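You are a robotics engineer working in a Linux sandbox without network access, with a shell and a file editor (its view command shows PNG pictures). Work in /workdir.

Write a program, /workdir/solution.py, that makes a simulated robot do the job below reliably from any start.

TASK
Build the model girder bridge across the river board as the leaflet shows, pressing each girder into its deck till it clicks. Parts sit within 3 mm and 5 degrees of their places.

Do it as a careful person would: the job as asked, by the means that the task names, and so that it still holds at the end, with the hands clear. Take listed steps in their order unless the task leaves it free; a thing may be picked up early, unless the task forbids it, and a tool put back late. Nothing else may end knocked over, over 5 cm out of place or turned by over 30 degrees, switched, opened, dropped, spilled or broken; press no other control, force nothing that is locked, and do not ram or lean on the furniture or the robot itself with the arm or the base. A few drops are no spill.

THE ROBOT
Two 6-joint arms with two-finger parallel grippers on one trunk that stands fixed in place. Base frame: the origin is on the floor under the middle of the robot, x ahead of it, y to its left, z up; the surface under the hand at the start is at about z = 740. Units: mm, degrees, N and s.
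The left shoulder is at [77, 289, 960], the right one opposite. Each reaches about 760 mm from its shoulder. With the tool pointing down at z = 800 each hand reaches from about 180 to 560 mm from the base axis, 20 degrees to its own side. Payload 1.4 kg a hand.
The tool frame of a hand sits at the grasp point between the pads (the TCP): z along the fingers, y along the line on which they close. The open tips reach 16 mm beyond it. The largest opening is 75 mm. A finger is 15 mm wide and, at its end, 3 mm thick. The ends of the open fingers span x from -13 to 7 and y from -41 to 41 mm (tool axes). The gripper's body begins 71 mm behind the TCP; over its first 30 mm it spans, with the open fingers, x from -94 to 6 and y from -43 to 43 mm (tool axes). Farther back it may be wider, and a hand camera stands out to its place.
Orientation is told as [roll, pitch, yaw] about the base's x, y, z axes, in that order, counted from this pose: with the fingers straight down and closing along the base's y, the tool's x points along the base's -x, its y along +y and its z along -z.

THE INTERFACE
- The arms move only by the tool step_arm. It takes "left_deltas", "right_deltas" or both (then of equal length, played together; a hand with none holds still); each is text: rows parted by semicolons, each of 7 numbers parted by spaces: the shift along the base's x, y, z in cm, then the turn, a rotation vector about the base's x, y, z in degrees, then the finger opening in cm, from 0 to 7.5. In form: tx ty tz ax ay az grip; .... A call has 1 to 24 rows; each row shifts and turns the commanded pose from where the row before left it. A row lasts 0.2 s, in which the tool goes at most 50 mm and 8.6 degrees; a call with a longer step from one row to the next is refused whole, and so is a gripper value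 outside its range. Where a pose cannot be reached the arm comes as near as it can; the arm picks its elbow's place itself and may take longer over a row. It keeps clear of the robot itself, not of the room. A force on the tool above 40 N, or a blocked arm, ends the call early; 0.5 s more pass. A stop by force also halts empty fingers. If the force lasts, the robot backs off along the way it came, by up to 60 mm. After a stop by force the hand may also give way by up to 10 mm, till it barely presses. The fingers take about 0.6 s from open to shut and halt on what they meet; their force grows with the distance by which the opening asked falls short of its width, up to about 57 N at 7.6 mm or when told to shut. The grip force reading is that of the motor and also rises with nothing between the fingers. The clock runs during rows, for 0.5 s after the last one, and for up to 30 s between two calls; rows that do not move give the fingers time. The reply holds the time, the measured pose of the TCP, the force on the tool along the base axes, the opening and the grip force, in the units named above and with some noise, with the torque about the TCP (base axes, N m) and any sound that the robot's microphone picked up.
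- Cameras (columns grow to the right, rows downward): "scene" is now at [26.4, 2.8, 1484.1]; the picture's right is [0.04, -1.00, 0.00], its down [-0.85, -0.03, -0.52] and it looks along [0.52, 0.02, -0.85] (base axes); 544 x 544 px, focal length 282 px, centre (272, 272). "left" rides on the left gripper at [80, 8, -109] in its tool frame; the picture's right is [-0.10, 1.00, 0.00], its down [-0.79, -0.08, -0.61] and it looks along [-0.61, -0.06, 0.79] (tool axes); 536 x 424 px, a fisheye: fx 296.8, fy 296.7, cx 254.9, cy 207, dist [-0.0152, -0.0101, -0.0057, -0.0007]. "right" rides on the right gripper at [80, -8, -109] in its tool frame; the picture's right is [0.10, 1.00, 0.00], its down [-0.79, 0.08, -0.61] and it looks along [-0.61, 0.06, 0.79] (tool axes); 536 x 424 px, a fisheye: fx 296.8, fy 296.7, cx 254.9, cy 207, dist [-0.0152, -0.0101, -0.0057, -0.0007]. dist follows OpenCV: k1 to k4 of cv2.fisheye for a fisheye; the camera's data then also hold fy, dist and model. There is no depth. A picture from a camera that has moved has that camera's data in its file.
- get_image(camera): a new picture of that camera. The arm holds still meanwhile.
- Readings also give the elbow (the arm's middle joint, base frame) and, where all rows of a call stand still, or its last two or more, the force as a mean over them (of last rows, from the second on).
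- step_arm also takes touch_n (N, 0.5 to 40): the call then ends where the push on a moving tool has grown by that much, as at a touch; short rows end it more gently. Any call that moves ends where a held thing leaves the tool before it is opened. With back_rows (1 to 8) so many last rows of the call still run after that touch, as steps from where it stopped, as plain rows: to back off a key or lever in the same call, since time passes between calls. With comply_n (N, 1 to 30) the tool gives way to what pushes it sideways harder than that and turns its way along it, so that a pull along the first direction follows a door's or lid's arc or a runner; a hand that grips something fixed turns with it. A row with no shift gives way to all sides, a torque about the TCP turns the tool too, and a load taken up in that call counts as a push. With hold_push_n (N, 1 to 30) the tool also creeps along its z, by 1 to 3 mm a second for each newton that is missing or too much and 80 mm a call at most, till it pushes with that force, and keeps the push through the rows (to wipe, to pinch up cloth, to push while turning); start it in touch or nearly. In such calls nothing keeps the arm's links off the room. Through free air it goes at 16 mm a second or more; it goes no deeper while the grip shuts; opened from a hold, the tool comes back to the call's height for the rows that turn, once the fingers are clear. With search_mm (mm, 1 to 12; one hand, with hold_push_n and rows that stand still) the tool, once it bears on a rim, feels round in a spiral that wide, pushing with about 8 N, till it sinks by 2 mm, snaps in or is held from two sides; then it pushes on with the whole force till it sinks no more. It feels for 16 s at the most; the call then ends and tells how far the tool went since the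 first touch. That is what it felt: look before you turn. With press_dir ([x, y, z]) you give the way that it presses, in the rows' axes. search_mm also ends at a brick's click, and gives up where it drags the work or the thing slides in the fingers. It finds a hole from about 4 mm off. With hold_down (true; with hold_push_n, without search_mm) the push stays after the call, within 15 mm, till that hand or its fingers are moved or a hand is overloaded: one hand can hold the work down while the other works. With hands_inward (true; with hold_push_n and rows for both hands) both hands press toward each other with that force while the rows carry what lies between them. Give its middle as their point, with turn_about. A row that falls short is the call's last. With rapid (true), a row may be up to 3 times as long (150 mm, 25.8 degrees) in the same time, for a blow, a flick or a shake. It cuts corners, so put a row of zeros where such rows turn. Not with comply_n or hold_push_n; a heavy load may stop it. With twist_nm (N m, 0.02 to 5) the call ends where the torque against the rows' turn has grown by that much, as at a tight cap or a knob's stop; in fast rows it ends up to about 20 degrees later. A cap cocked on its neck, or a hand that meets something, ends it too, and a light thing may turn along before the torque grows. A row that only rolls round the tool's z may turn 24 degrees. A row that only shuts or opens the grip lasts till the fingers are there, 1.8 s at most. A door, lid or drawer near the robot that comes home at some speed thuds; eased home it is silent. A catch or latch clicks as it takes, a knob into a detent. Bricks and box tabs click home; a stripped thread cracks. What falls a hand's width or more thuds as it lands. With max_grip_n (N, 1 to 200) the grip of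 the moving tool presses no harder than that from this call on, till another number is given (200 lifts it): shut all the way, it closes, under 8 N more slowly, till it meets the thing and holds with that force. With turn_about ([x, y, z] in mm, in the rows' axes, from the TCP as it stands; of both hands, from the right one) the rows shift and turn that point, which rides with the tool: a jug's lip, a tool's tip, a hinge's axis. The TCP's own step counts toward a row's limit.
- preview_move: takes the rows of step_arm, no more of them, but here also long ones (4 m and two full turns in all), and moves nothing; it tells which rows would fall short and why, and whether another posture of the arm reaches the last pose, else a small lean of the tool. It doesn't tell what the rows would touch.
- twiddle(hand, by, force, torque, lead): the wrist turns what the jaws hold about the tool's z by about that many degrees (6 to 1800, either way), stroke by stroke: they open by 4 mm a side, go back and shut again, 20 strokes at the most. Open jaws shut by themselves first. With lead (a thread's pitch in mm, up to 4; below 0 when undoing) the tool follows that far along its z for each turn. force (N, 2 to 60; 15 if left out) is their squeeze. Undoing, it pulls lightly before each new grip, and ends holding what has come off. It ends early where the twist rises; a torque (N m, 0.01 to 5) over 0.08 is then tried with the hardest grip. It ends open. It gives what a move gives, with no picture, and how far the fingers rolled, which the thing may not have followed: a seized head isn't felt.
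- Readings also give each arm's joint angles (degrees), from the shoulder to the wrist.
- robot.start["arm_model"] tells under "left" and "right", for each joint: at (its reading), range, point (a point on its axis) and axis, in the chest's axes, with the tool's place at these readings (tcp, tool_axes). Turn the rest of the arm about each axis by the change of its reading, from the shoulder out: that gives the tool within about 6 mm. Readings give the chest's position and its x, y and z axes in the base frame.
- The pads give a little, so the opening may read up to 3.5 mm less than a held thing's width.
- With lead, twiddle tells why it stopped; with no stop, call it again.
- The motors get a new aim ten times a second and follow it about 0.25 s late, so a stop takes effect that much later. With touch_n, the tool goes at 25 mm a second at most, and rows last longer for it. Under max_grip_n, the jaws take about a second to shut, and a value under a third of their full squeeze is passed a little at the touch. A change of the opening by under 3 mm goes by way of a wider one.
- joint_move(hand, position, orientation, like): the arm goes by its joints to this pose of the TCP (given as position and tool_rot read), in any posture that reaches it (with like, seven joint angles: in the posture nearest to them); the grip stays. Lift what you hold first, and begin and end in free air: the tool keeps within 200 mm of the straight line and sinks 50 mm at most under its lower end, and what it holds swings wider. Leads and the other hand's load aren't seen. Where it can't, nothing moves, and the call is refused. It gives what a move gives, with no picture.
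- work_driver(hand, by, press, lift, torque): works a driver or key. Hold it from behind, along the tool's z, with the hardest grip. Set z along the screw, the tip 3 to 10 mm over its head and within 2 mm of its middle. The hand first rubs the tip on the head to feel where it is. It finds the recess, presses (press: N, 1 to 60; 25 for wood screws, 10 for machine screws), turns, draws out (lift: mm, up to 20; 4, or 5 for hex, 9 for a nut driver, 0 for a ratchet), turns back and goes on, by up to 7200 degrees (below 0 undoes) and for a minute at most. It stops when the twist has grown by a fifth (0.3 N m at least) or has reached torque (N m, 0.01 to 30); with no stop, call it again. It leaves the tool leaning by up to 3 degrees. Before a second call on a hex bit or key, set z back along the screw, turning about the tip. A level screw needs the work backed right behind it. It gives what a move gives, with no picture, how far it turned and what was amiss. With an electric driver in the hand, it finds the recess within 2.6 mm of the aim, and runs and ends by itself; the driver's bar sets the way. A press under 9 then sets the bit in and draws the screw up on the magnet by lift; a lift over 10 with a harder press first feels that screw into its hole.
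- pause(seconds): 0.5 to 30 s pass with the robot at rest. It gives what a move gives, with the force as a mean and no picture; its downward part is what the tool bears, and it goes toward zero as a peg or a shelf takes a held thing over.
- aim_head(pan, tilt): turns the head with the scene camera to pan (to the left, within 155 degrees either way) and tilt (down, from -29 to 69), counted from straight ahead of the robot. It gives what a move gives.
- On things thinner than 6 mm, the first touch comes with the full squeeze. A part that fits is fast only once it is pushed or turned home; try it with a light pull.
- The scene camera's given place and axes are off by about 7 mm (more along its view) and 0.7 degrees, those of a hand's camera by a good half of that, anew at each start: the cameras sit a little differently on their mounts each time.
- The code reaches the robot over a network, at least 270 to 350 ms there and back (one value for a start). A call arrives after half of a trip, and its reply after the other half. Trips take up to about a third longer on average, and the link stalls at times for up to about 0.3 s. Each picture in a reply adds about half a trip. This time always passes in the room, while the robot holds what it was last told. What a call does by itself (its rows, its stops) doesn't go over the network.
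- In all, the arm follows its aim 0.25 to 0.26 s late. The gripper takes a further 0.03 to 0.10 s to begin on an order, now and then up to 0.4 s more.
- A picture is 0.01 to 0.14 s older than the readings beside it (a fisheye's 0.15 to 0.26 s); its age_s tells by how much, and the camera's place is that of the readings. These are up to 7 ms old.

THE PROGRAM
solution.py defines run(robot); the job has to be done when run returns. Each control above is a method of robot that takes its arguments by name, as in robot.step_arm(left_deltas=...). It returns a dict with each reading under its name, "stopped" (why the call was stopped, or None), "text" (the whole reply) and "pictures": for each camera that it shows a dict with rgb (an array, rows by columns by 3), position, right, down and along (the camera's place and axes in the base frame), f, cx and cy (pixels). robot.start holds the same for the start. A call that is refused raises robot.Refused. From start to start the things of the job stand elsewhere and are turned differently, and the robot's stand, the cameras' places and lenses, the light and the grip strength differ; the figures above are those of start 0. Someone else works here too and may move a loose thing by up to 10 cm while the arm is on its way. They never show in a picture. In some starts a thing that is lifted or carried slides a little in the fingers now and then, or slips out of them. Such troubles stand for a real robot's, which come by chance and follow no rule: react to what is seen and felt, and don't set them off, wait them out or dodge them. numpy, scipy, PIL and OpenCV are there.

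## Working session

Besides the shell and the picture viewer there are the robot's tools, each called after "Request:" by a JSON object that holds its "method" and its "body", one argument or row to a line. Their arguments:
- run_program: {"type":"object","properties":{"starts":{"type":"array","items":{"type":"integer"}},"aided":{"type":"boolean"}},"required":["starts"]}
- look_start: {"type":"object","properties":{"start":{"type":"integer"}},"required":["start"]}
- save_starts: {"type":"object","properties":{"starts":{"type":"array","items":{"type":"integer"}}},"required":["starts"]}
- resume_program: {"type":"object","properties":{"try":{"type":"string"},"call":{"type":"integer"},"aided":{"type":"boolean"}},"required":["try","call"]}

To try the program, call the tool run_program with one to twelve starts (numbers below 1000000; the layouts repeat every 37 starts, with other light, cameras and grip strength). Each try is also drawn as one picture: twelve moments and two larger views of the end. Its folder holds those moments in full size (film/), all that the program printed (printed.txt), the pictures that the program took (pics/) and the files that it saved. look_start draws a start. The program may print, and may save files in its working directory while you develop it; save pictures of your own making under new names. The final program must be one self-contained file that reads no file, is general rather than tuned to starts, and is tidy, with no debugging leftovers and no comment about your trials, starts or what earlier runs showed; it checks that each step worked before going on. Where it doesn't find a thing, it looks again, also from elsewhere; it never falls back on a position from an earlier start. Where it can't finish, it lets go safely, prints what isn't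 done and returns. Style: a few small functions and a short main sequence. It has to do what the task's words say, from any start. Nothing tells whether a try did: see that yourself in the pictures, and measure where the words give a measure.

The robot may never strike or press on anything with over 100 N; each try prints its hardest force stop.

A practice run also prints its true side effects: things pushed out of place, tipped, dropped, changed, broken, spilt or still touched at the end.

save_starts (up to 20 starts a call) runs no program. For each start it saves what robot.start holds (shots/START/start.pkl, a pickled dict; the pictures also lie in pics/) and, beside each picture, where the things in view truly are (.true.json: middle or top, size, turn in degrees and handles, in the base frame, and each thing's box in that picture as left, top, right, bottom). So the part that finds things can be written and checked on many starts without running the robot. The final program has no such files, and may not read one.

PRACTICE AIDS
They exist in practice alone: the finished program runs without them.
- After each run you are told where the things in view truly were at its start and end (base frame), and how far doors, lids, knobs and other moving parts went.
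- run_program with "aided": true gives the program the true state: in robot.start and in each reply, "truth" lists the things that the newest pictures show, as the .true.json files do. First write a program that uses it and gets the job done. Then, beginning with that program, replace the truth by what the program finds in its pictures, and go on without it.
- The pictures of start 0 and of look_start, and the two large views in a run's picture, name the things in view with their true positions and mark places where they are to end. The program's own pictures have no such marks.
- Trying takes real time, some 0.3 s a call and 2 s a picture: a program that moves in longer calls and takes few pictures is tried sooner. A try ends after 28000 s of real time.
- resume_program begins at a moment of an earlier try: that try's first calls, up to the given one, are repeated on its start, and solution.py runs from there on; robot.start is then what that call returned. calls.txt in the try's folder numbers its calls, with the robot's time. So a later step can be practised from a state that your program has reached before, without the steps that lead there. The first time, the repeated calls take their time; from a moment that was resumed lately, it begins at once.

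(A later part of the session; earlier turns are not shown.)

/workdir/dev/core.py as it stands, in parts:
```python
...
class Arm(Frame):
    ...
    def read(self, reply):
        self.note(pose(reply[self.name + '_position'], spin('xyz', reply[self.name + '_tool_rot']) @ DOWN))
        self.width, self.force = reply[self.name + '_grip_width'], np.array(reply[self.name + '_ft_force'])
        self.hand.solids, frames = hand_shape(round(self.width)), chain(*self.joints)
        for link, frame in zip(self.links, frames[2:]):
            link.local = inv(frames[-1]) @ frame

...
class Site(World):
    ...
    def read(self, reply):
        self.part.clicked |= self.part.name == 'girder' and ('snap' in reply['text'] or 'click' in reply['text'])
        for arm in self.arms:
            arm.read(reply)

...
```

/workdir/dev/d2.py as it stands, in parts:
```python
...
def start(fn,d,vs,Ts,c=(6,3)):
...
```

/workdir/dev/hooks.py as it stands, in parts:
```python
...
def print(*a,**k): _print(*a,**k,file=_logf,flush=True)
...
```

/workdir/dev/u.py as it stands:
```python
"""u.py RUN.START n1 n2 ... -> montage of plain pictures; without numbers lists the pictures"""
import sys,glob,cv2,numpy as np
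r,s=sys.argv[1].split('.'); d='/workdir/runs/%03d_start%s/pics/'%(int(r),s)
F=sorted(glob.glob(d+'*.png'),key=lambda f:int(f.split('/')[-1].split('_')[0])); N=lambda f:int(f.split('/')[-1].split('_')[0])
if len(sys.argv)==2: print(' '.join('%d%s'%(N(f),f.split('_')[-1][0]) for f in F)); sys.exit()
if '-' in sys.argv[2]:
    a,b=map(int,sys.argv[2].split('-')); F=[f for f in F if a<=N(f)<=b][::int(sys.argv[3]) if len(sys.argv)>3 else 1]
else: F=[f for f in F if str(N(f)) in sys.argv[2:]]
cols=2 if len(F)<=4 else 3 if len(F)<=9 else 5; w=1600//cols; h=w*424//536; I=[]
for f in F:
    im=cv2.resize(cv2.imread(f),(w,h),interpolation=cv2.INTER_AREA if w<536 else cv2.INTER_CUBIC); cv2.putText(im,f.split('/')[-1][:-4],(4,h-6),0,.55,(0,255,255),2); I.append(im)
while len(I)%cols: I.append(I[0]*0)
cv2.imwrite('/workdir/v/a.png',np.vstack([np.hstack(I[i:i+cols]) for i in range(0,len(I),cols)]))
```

View /workdir/v/a.png

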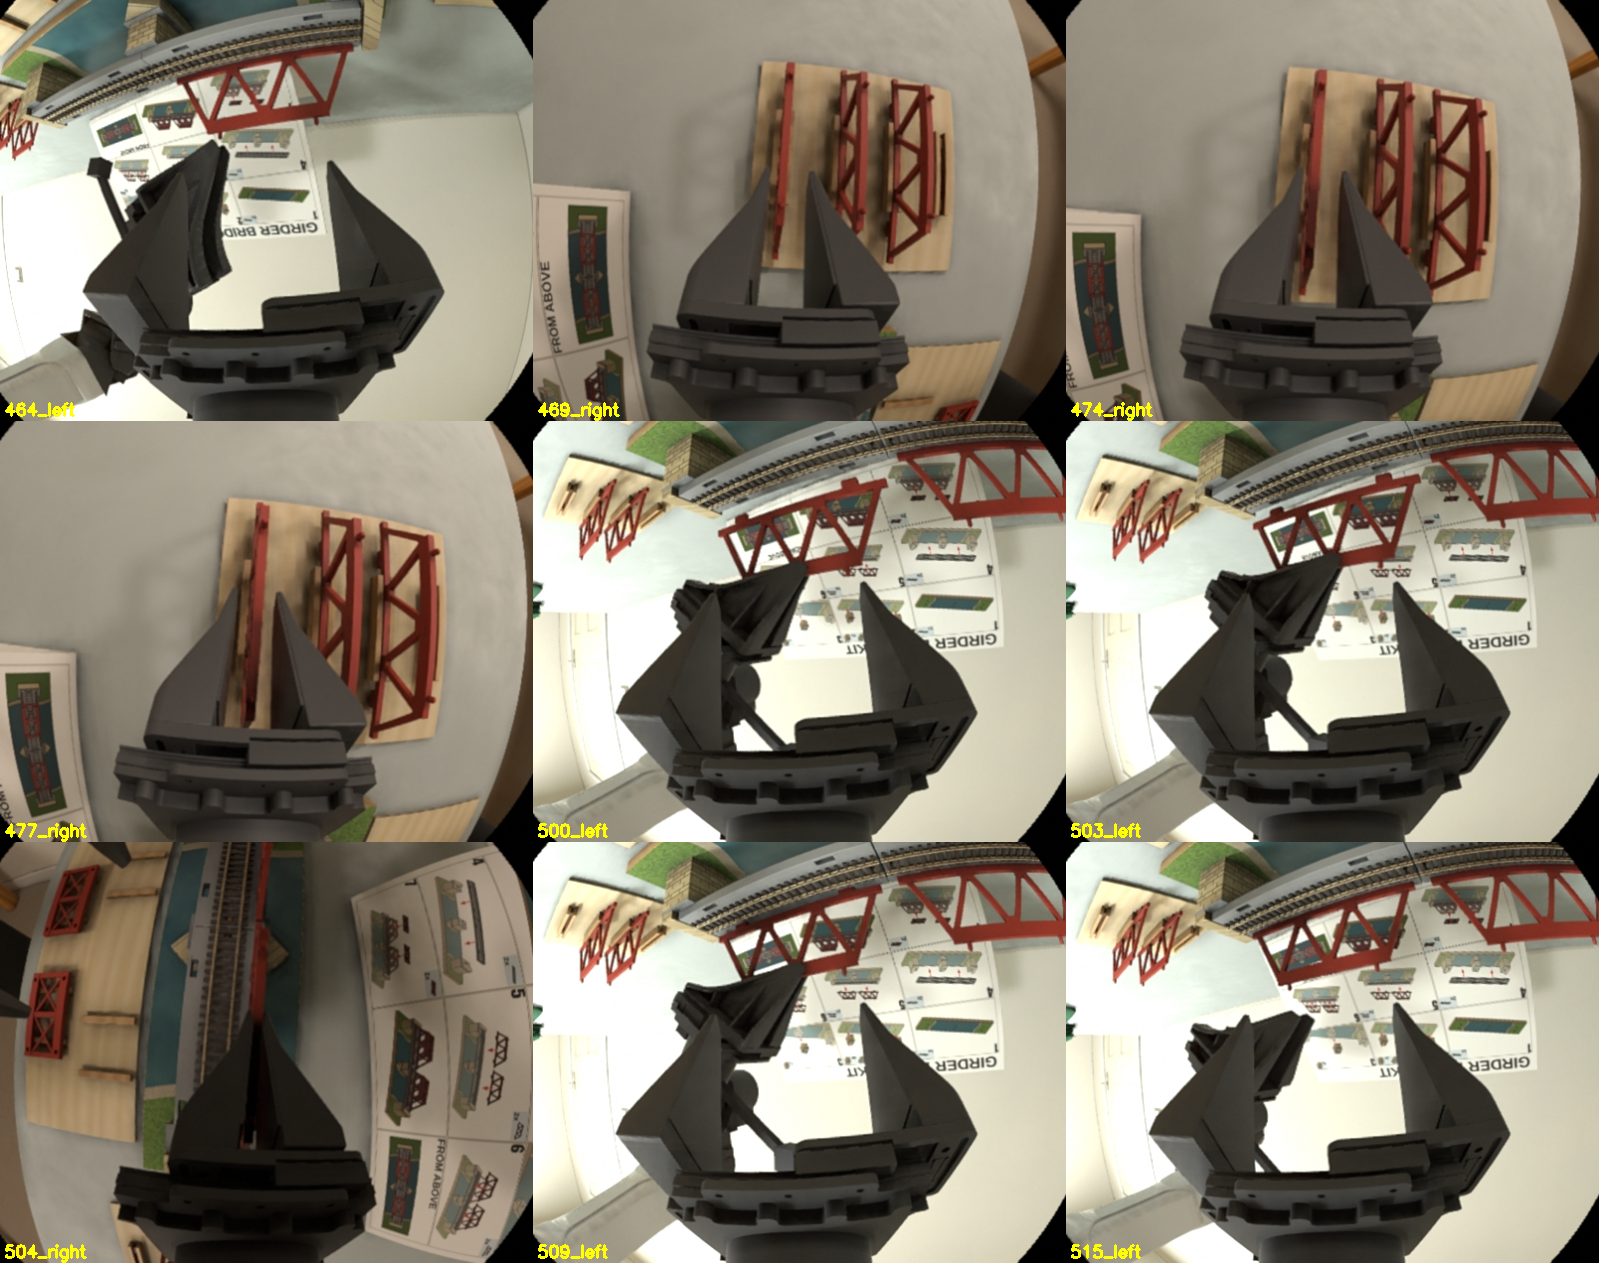

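```bash
cd /workdir && cat > solution.py <<'EOF'
def run(robot):
    print(robot.start.get('text', '')[:1500])
    for camera in 'scene', 'right':
        robot.get_image(camera=camera)
EOF
python dev/u.py 45.1040
```

```text
0s 0l 0r 8s 12r 16r 20r 23r 30l 33l 38l 41l 47s 50r 54r 58r 67l 73r 77r 84l 87l 91l 95l 98l 102l 105l 109l 112l 116l 120l 122l 124l 130l 134l 136l 141l 147l 155r 160r 165r 180l 183l 187l 189l 195l 199l 202l 205l 210l 215l 219l 222l 225l 229l 234l 236l 241l 247l 254r 256r 259r 264r 267r 269r 274r 280r 286l 289l 291l 296l 299l 301l 307l 312l 320r 323r 327r 332r 335r 337r 343r 348r 353l 356l 358l 362l 365l 367l 372l 378l 385r 387r 391r 396r 402l 404l 405r 410l 413l 414r 420l 425l 431l 433l 435l 440l 446r 448r 449l 454r 459r 466r 469r 471r 480l 483l 484r 489l 495l 500r 502r 505r 516l 518l 519r 524l 527l 528r 534l 540l 546r 549r 553r 563l 565l 566r 571l 577l 584r 586r 588r 598l 600l 601r 606l 609l 610r 616l 619l 620r 625l 628l 629r 634l 640l 658r 661r 665r 669r 671r 675r 683l 685l 686r 691l 694l 695r 700l 705l 711l 714l 727l 730l 734l 737l 749l 752l 755l 758l 762l 765l 768l 772l 779r 782r 785r 789r 794l 797l 798r 803l 808l 814r 817r 821s 824r 827r 832l 835l
```

Request:
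{"method": "resume_program", "body": {
  "try": "045_start1039",
  "call": 431
}}

```text
start 1039: the program ran to its end; ended at 848 s after 2 calls; force stops 1, the hardest at 40 N; side effects: bridge girder4 is still touched; picture: runs/046_start1039/film.png
truly, at the start (base frame, mm): river board middle [579.0, -77.0, 755.0], turned -92.0 degrees; stone abutment middle [687.0, 215.0, 773.0], turned 74.0 degrees; stone abutment middle [654.0, 383.0, 773.0], turned 157.0 degrees; pointed pier footing middle [372.0, 300.0, 760.0], turned -67.0 degrees; stone pier middle [407.0, 183.0, 766.0], turned -84.0 degrees; top bracing middle [342.0, -145.0, 757.0], turned -90.0 degrees; top bracing middle [342.0, 5.0, 757.0], turned -90.0 degrees; bridge deck middle [317.0, -304.0, 752.0], turned 79.0 degrees; bridge deck middle [428.0, 38.0, 760.0], turned -90.0 degrees; lattice girder middle [448.0, -457.0, 787.0], turned -85.0 degrees; lattice girder middle [498.0, -453.0, 787.0], turned -85.0 degrees; lattice girder middle [548.0, -449.0, 787.0], turned -85.0 degrees; lattice girder middle [598.0, -444.0, 787.0], turned -85.0 degrees; masonry board middle [491.0, 285.0, 743.0], turned -83.0 degrees; girder board middle [523.0, -451.0, 750.0], turned -85.0 degrees
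truly, at the end (base frame, mm): river board middle [548.0, -76.0, 755.0], turned -91.0 degrees; stone abutment middle [544.0, -258.0, 793.0], turned -91.0 degrees; stone abutment middle [552.0, 106.0, 793.0], turned 89.0 degrees; pointed pier footing middle [548.0, -76.0, 774.0], turned -91.0 degrees; stone pier middle [548.0, -76.0, 802.0], turned -91.0 degrees; top bracing middle [334.0, -144.0, 757.0], turned -90.0 degrees; top bracing middle [336.0, 6.0, 757.0], turned -91.0 degrees; bridge deck middle [550.0, 16.0, 823.0], turned -91.0 degrees; bridge deck middle [546.0, -168.0, 823.0], turned -91.0 degrees; lattice girder middle [574.0, 15.0, 859.0], turned 89.0 degrees; lattice girder middle [498.0, -453.0, 787.0], turned -85.0 degrees; lattice girder middle [548.0, -449.0, 787.0], turned -85.0 degrees; lattice girder middle [616.0, -399.0, 921.0], turned -110.0 degrees; girder board middle [523.0, -451.0, 750.0], turned -85.0 degrees; bridge leaflet middle [806.0, -176.0, 873.0], turned -84.0 degrees; masonry board middle [491.0, 285.0, 743.0], turned -83.0 degrees
t: 846.5
left_position: [265.1, 453.3, 972.2]
left_tool_rot: [-0.8, -1.6, 34.1]
left_ft_force: [-0.4, -0.2, 0.2]
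left_ft_torque: [0.0, 0.0, -0.02]
left_grip_width: 74.3
left_grasp_force: 0.1
left_joint angles: [-36.9, 4.7, 0.0, 101.3, 72.5, 89.1, -2.8]
left_elbow: [94.9, 325.0, 1223.5]
right_position: [606.2, -402.5, 967.4]
right_tool_rot: [-32.4, 5.9, 50.0]
right_ft_force: [-15.7, -1.0, -8.3]
right_ft_torque: [-0.02, 0.09, 0.02]
right_grip_width: 4.2
right_grasp_force: 53.8
right_joint angles: [-0.1, 58.5, 0.0, 28.4, 70.1, 114.2, -56.8]
right_elbow: [305.1, -297.5, 1097.3]
right joints allow a turn about the tool's z of: [10.0, -60.0]
chest position: [0.0, -0.0, 959.9]
chest axes: [[1.0, 0.0, 0.0], [0.0, 1.0, 0.0], [0.0, 0.0, 1.0]]
head pan, tilt: [-0.1, 55.0]
stops so far: 1, the hardest at 40 N
stopped in row 15 (right hand): the force on the tool passed its limit at 40 N (the readings are from after the stop); the commanded pose is now the measured one
```

```bash
cd /workdir && cp dev/solution_045.py solution.py; ls runs | tail -2; ls runs/046*/pics
```

```text
045_start1047
046_start1039
486_scene.json
486_scene.png
487_right.json
487_right.png
```

```bash
cd /workdir && cmp solution.py dev/solution_045.py && python - <<'EOF'
import glob,json
d='runs/045_start1040/'
C=[l.split() for l in open(d+'calls.txt') if l[0].isdigit()]
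G=[c for c in C if c[3]=='get_image']
F=sorted([f for f in glob.glob(d+'pics/*.png') if '/000_' not in f],key=lambda f:int(f.split('/')[-1].split('_')[0]))
M={g[0]:f.split('/')[-1][:-4] for g,f in zip(G,F)}
a=[int(k) for k,v in M.items() if v.startswith('705')][0]
print(' '.join(M.get(c[0],c[3][0]) for c in C[a-1:a+110]))
EOF
python dev/u.py 45.1040 705 711 714 727 730 734 737 749 752 755 758 762 772 779 && python - <<'EOF'
import cv2,numpy as np
a=cv2.imread('/workdir/v/a.png'); b=cv2.imread('/workdir/runs/046_start1039/pics/487_right.png'); h=a.shape[0]//3; a[-h:,-320:]=cv2.resize(b,(320,h)); cv2.imwrite('/workdir/v/a.png',a)
EOF
```

```text
705_left p s p s s 711_left p s 714_left p p p p p p s s p s s 727_left p s 730_left p s s 734_left p s 737_left p p p p p p s s p s s 749_left p s 752_left p s 755_left p s 758_left p s 762_left p s 765_left p s 768_left p s s 772_left p s s p s s 779_right s s 782_right s s 785_right s s s 789_right p s p s 794_left s 797_left 798_right s s s s 803_left s s s s 808_left p s p s s 814_right p s 817_right p
```

View /workdir/v/a.png

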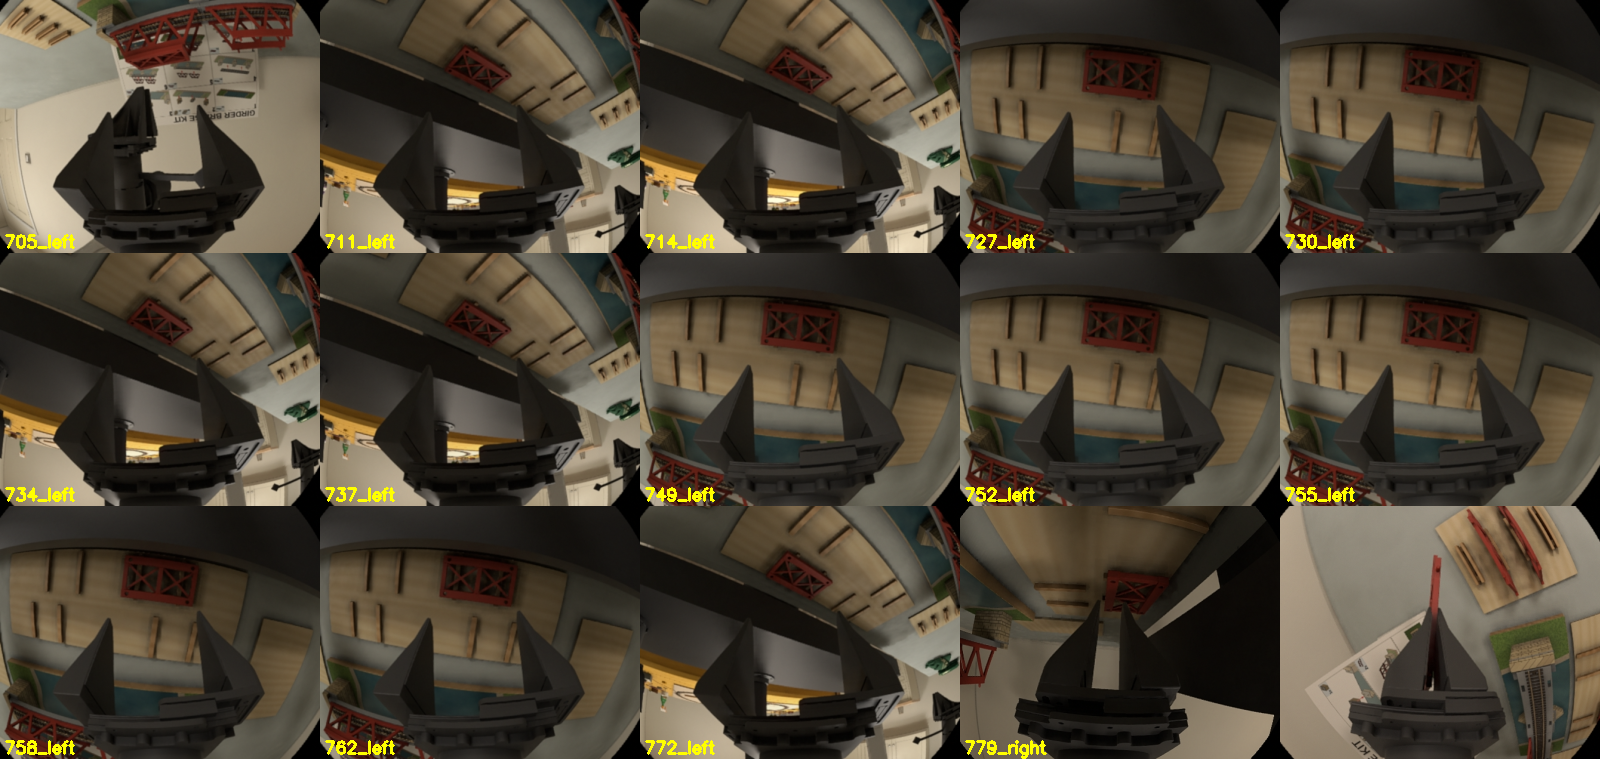

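View /workdir/runs/046_start1039/pics/486_scene.png

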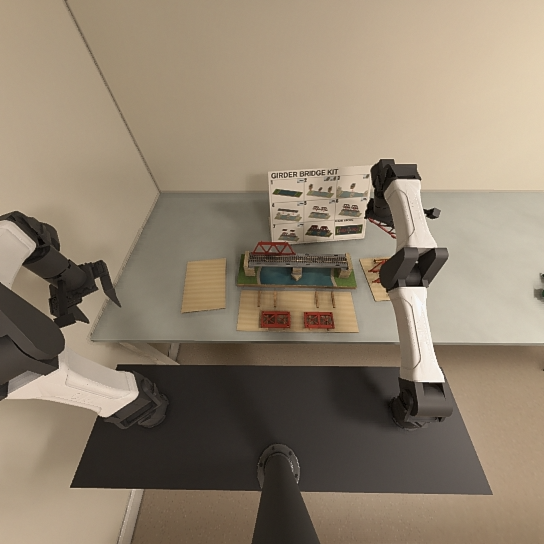

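```bash
cd /workdir && python - <<'EOF'
import numpy as np
R={1036:"531,22,-91 530,-160,-90 533,204,89 531,22,-91 531,22,90 531,-70,89 533,114,-91 531,-70,-91 533,114,-91 554,-71,89 556,114,89 509,115,89 507,-70,89",
1037:"609,33,-87 598,214,93 619,-148,-87 609,33,94 608,33,-86 613,-57,-86 603,124,-87 613,-58,-86 603,125,-87 626,126,-87 637,-56,-86 579,124,-87 590,-59,-87",
1038:"472,133,-87 483,-49,-87 462,314,93 472,133,94 473,132,-86 479,39,-87 468,223,94 478,40,-87 467,224,-86 502,41,-87 491,226,-86 444,222,-86 455,39,-87",
1039:"548,-76,-91 544,-258,-91 552,106,89 548,-76,-91 549,-76,-91 547,-169,-92 551,14,-91 551,15,-91 547,-168,-92 574,15,89 527,16,89 523,-168,88 570,-169,89",
1040:"452,-23,-89 449,159,92 456,-204,-89 452,-22,91 452,-22,-89 454,-113,92 450,70,-89 451,69,-89 454,-114,-88 478,-113,92 431,-115,92 427,69,91 474,70,91",
1041:"563,-18,-92 555,-200,-92 570,163,87 562,-19,-93 562,-19,87 558,-109,88 566,72,-92 566,73,-93 558,-110,-92 582,-111,88 589,72,88 542,74,88 535,-109,88",
1042:"536,77,-89 534,260,91 537,-105,-89 536,77,-89 535,78,91 537,-14,-90 535,169,-90 537,-14,-90 534,169,-90 560,-14,90 558,169,90 511,169,90 513,-14,90",
1043:"541,23,-89 538,205,91 544,-159,-89 541,23,91 541,22,-89 543,-69,91 540,113,-89 543,-70,-89 540,114,-89 566,-69,91 563,115,91 516,114,91 519,-70,91",
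1044:"569,71,-88 561,252,92 576,-110,-87 568,71,-88 568,70,92 572,-20,-87 564,161,-88 572,-21,93 564,162,-88 595,-20,-87 587,163,-88 548,-22,-87 540,161,-88",
1045:"616,-83,-92 611,-264,-92 621,99,88 616,-83,-92 615,-83,88 617,8,-92 612,-174,-91 613,-175,-91 618,8,-92 641,8,88 636,-175,89 594,9,88 589,-174,89",
1046:"558,31,-91 562,213,89 554,-150,-91 558,32,89 557,31,89 555,-60,89 559,122,-91 555,-60,-91 559,123,-92 578,-61,89 583,122,89 536,123,89 531,-60,89",
1047:"564,19,-90 564,200,90 563,-163,-90 563,18,90 563,18,90 562,-73,-90 563,110,-90 562,-73,-90 563,110,-90 586,-73,-90 586,110,-91 539,110,-91 539,-73,-90"}
W=[(0,182)]*2+[(0,0)]*2+[(0,91.8)]*4+[(23.5,91.8)]*4
for s,t in R.items():
    A=np.array([x.split(',') for x in t.split()],float); d=A[1,:2]-A[2,:2]; a=np.arctan2(d[1],d[0]); u=np.array([[np.sin(a),-np.cos(a)],[np.cos(a),np.sin(a)]])
    L=np.abs((A[1:,:2]-A[0,:2])@u.T); e=np.linalg.norm(L-W,axis=1); y=np.abs((A[1:,2]-A[0,2]+90)%180-90)
    print(s,'worst %.1f mm, %.0f deg'%(e.max(),y.max()))
EOF
cmp solution.py runs/045_start1047/solution.py && echo "solution.py is the tested file"; python -c "import ast;ast.parse(open('solution.py').read())"; grep -n -i -E "open\(|pickle|truth|imwrite|start[0-9]|trial|debug" solution.py; grep -c "" solution.py; grep -n "print(" solution.py
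```

```text
1036 worst 1.3 mm, 1 deg
1037 worst 2.1 mm, 1 deg
1038 worst 2.9 mm, 1 deg
1039 worst 2.0 mm, 1 deg
1040 worst 1.8 mm, 1 deg
1041 worst 1.9 mm, 1 deg
1042 worst 1.4 mm, 1 deg
1043 worst 1.9 mm, 0 deg
1044 worst 2.1 mm, 1 deg
1045 worst 1.7 mm, 1 deg
1046 worst 1.5 mm, 1 deg
1047 worst 2.0 mm, 1 deg
solution.py is the tested file
1801
1702:            print(f'Trying again: {trouble}.')
1796:        print('The bridge is built.')
1799:        print(f'Stopped, as {trouble}. Not yet built in: {", ".join(missing) or "nothing"}.')
```

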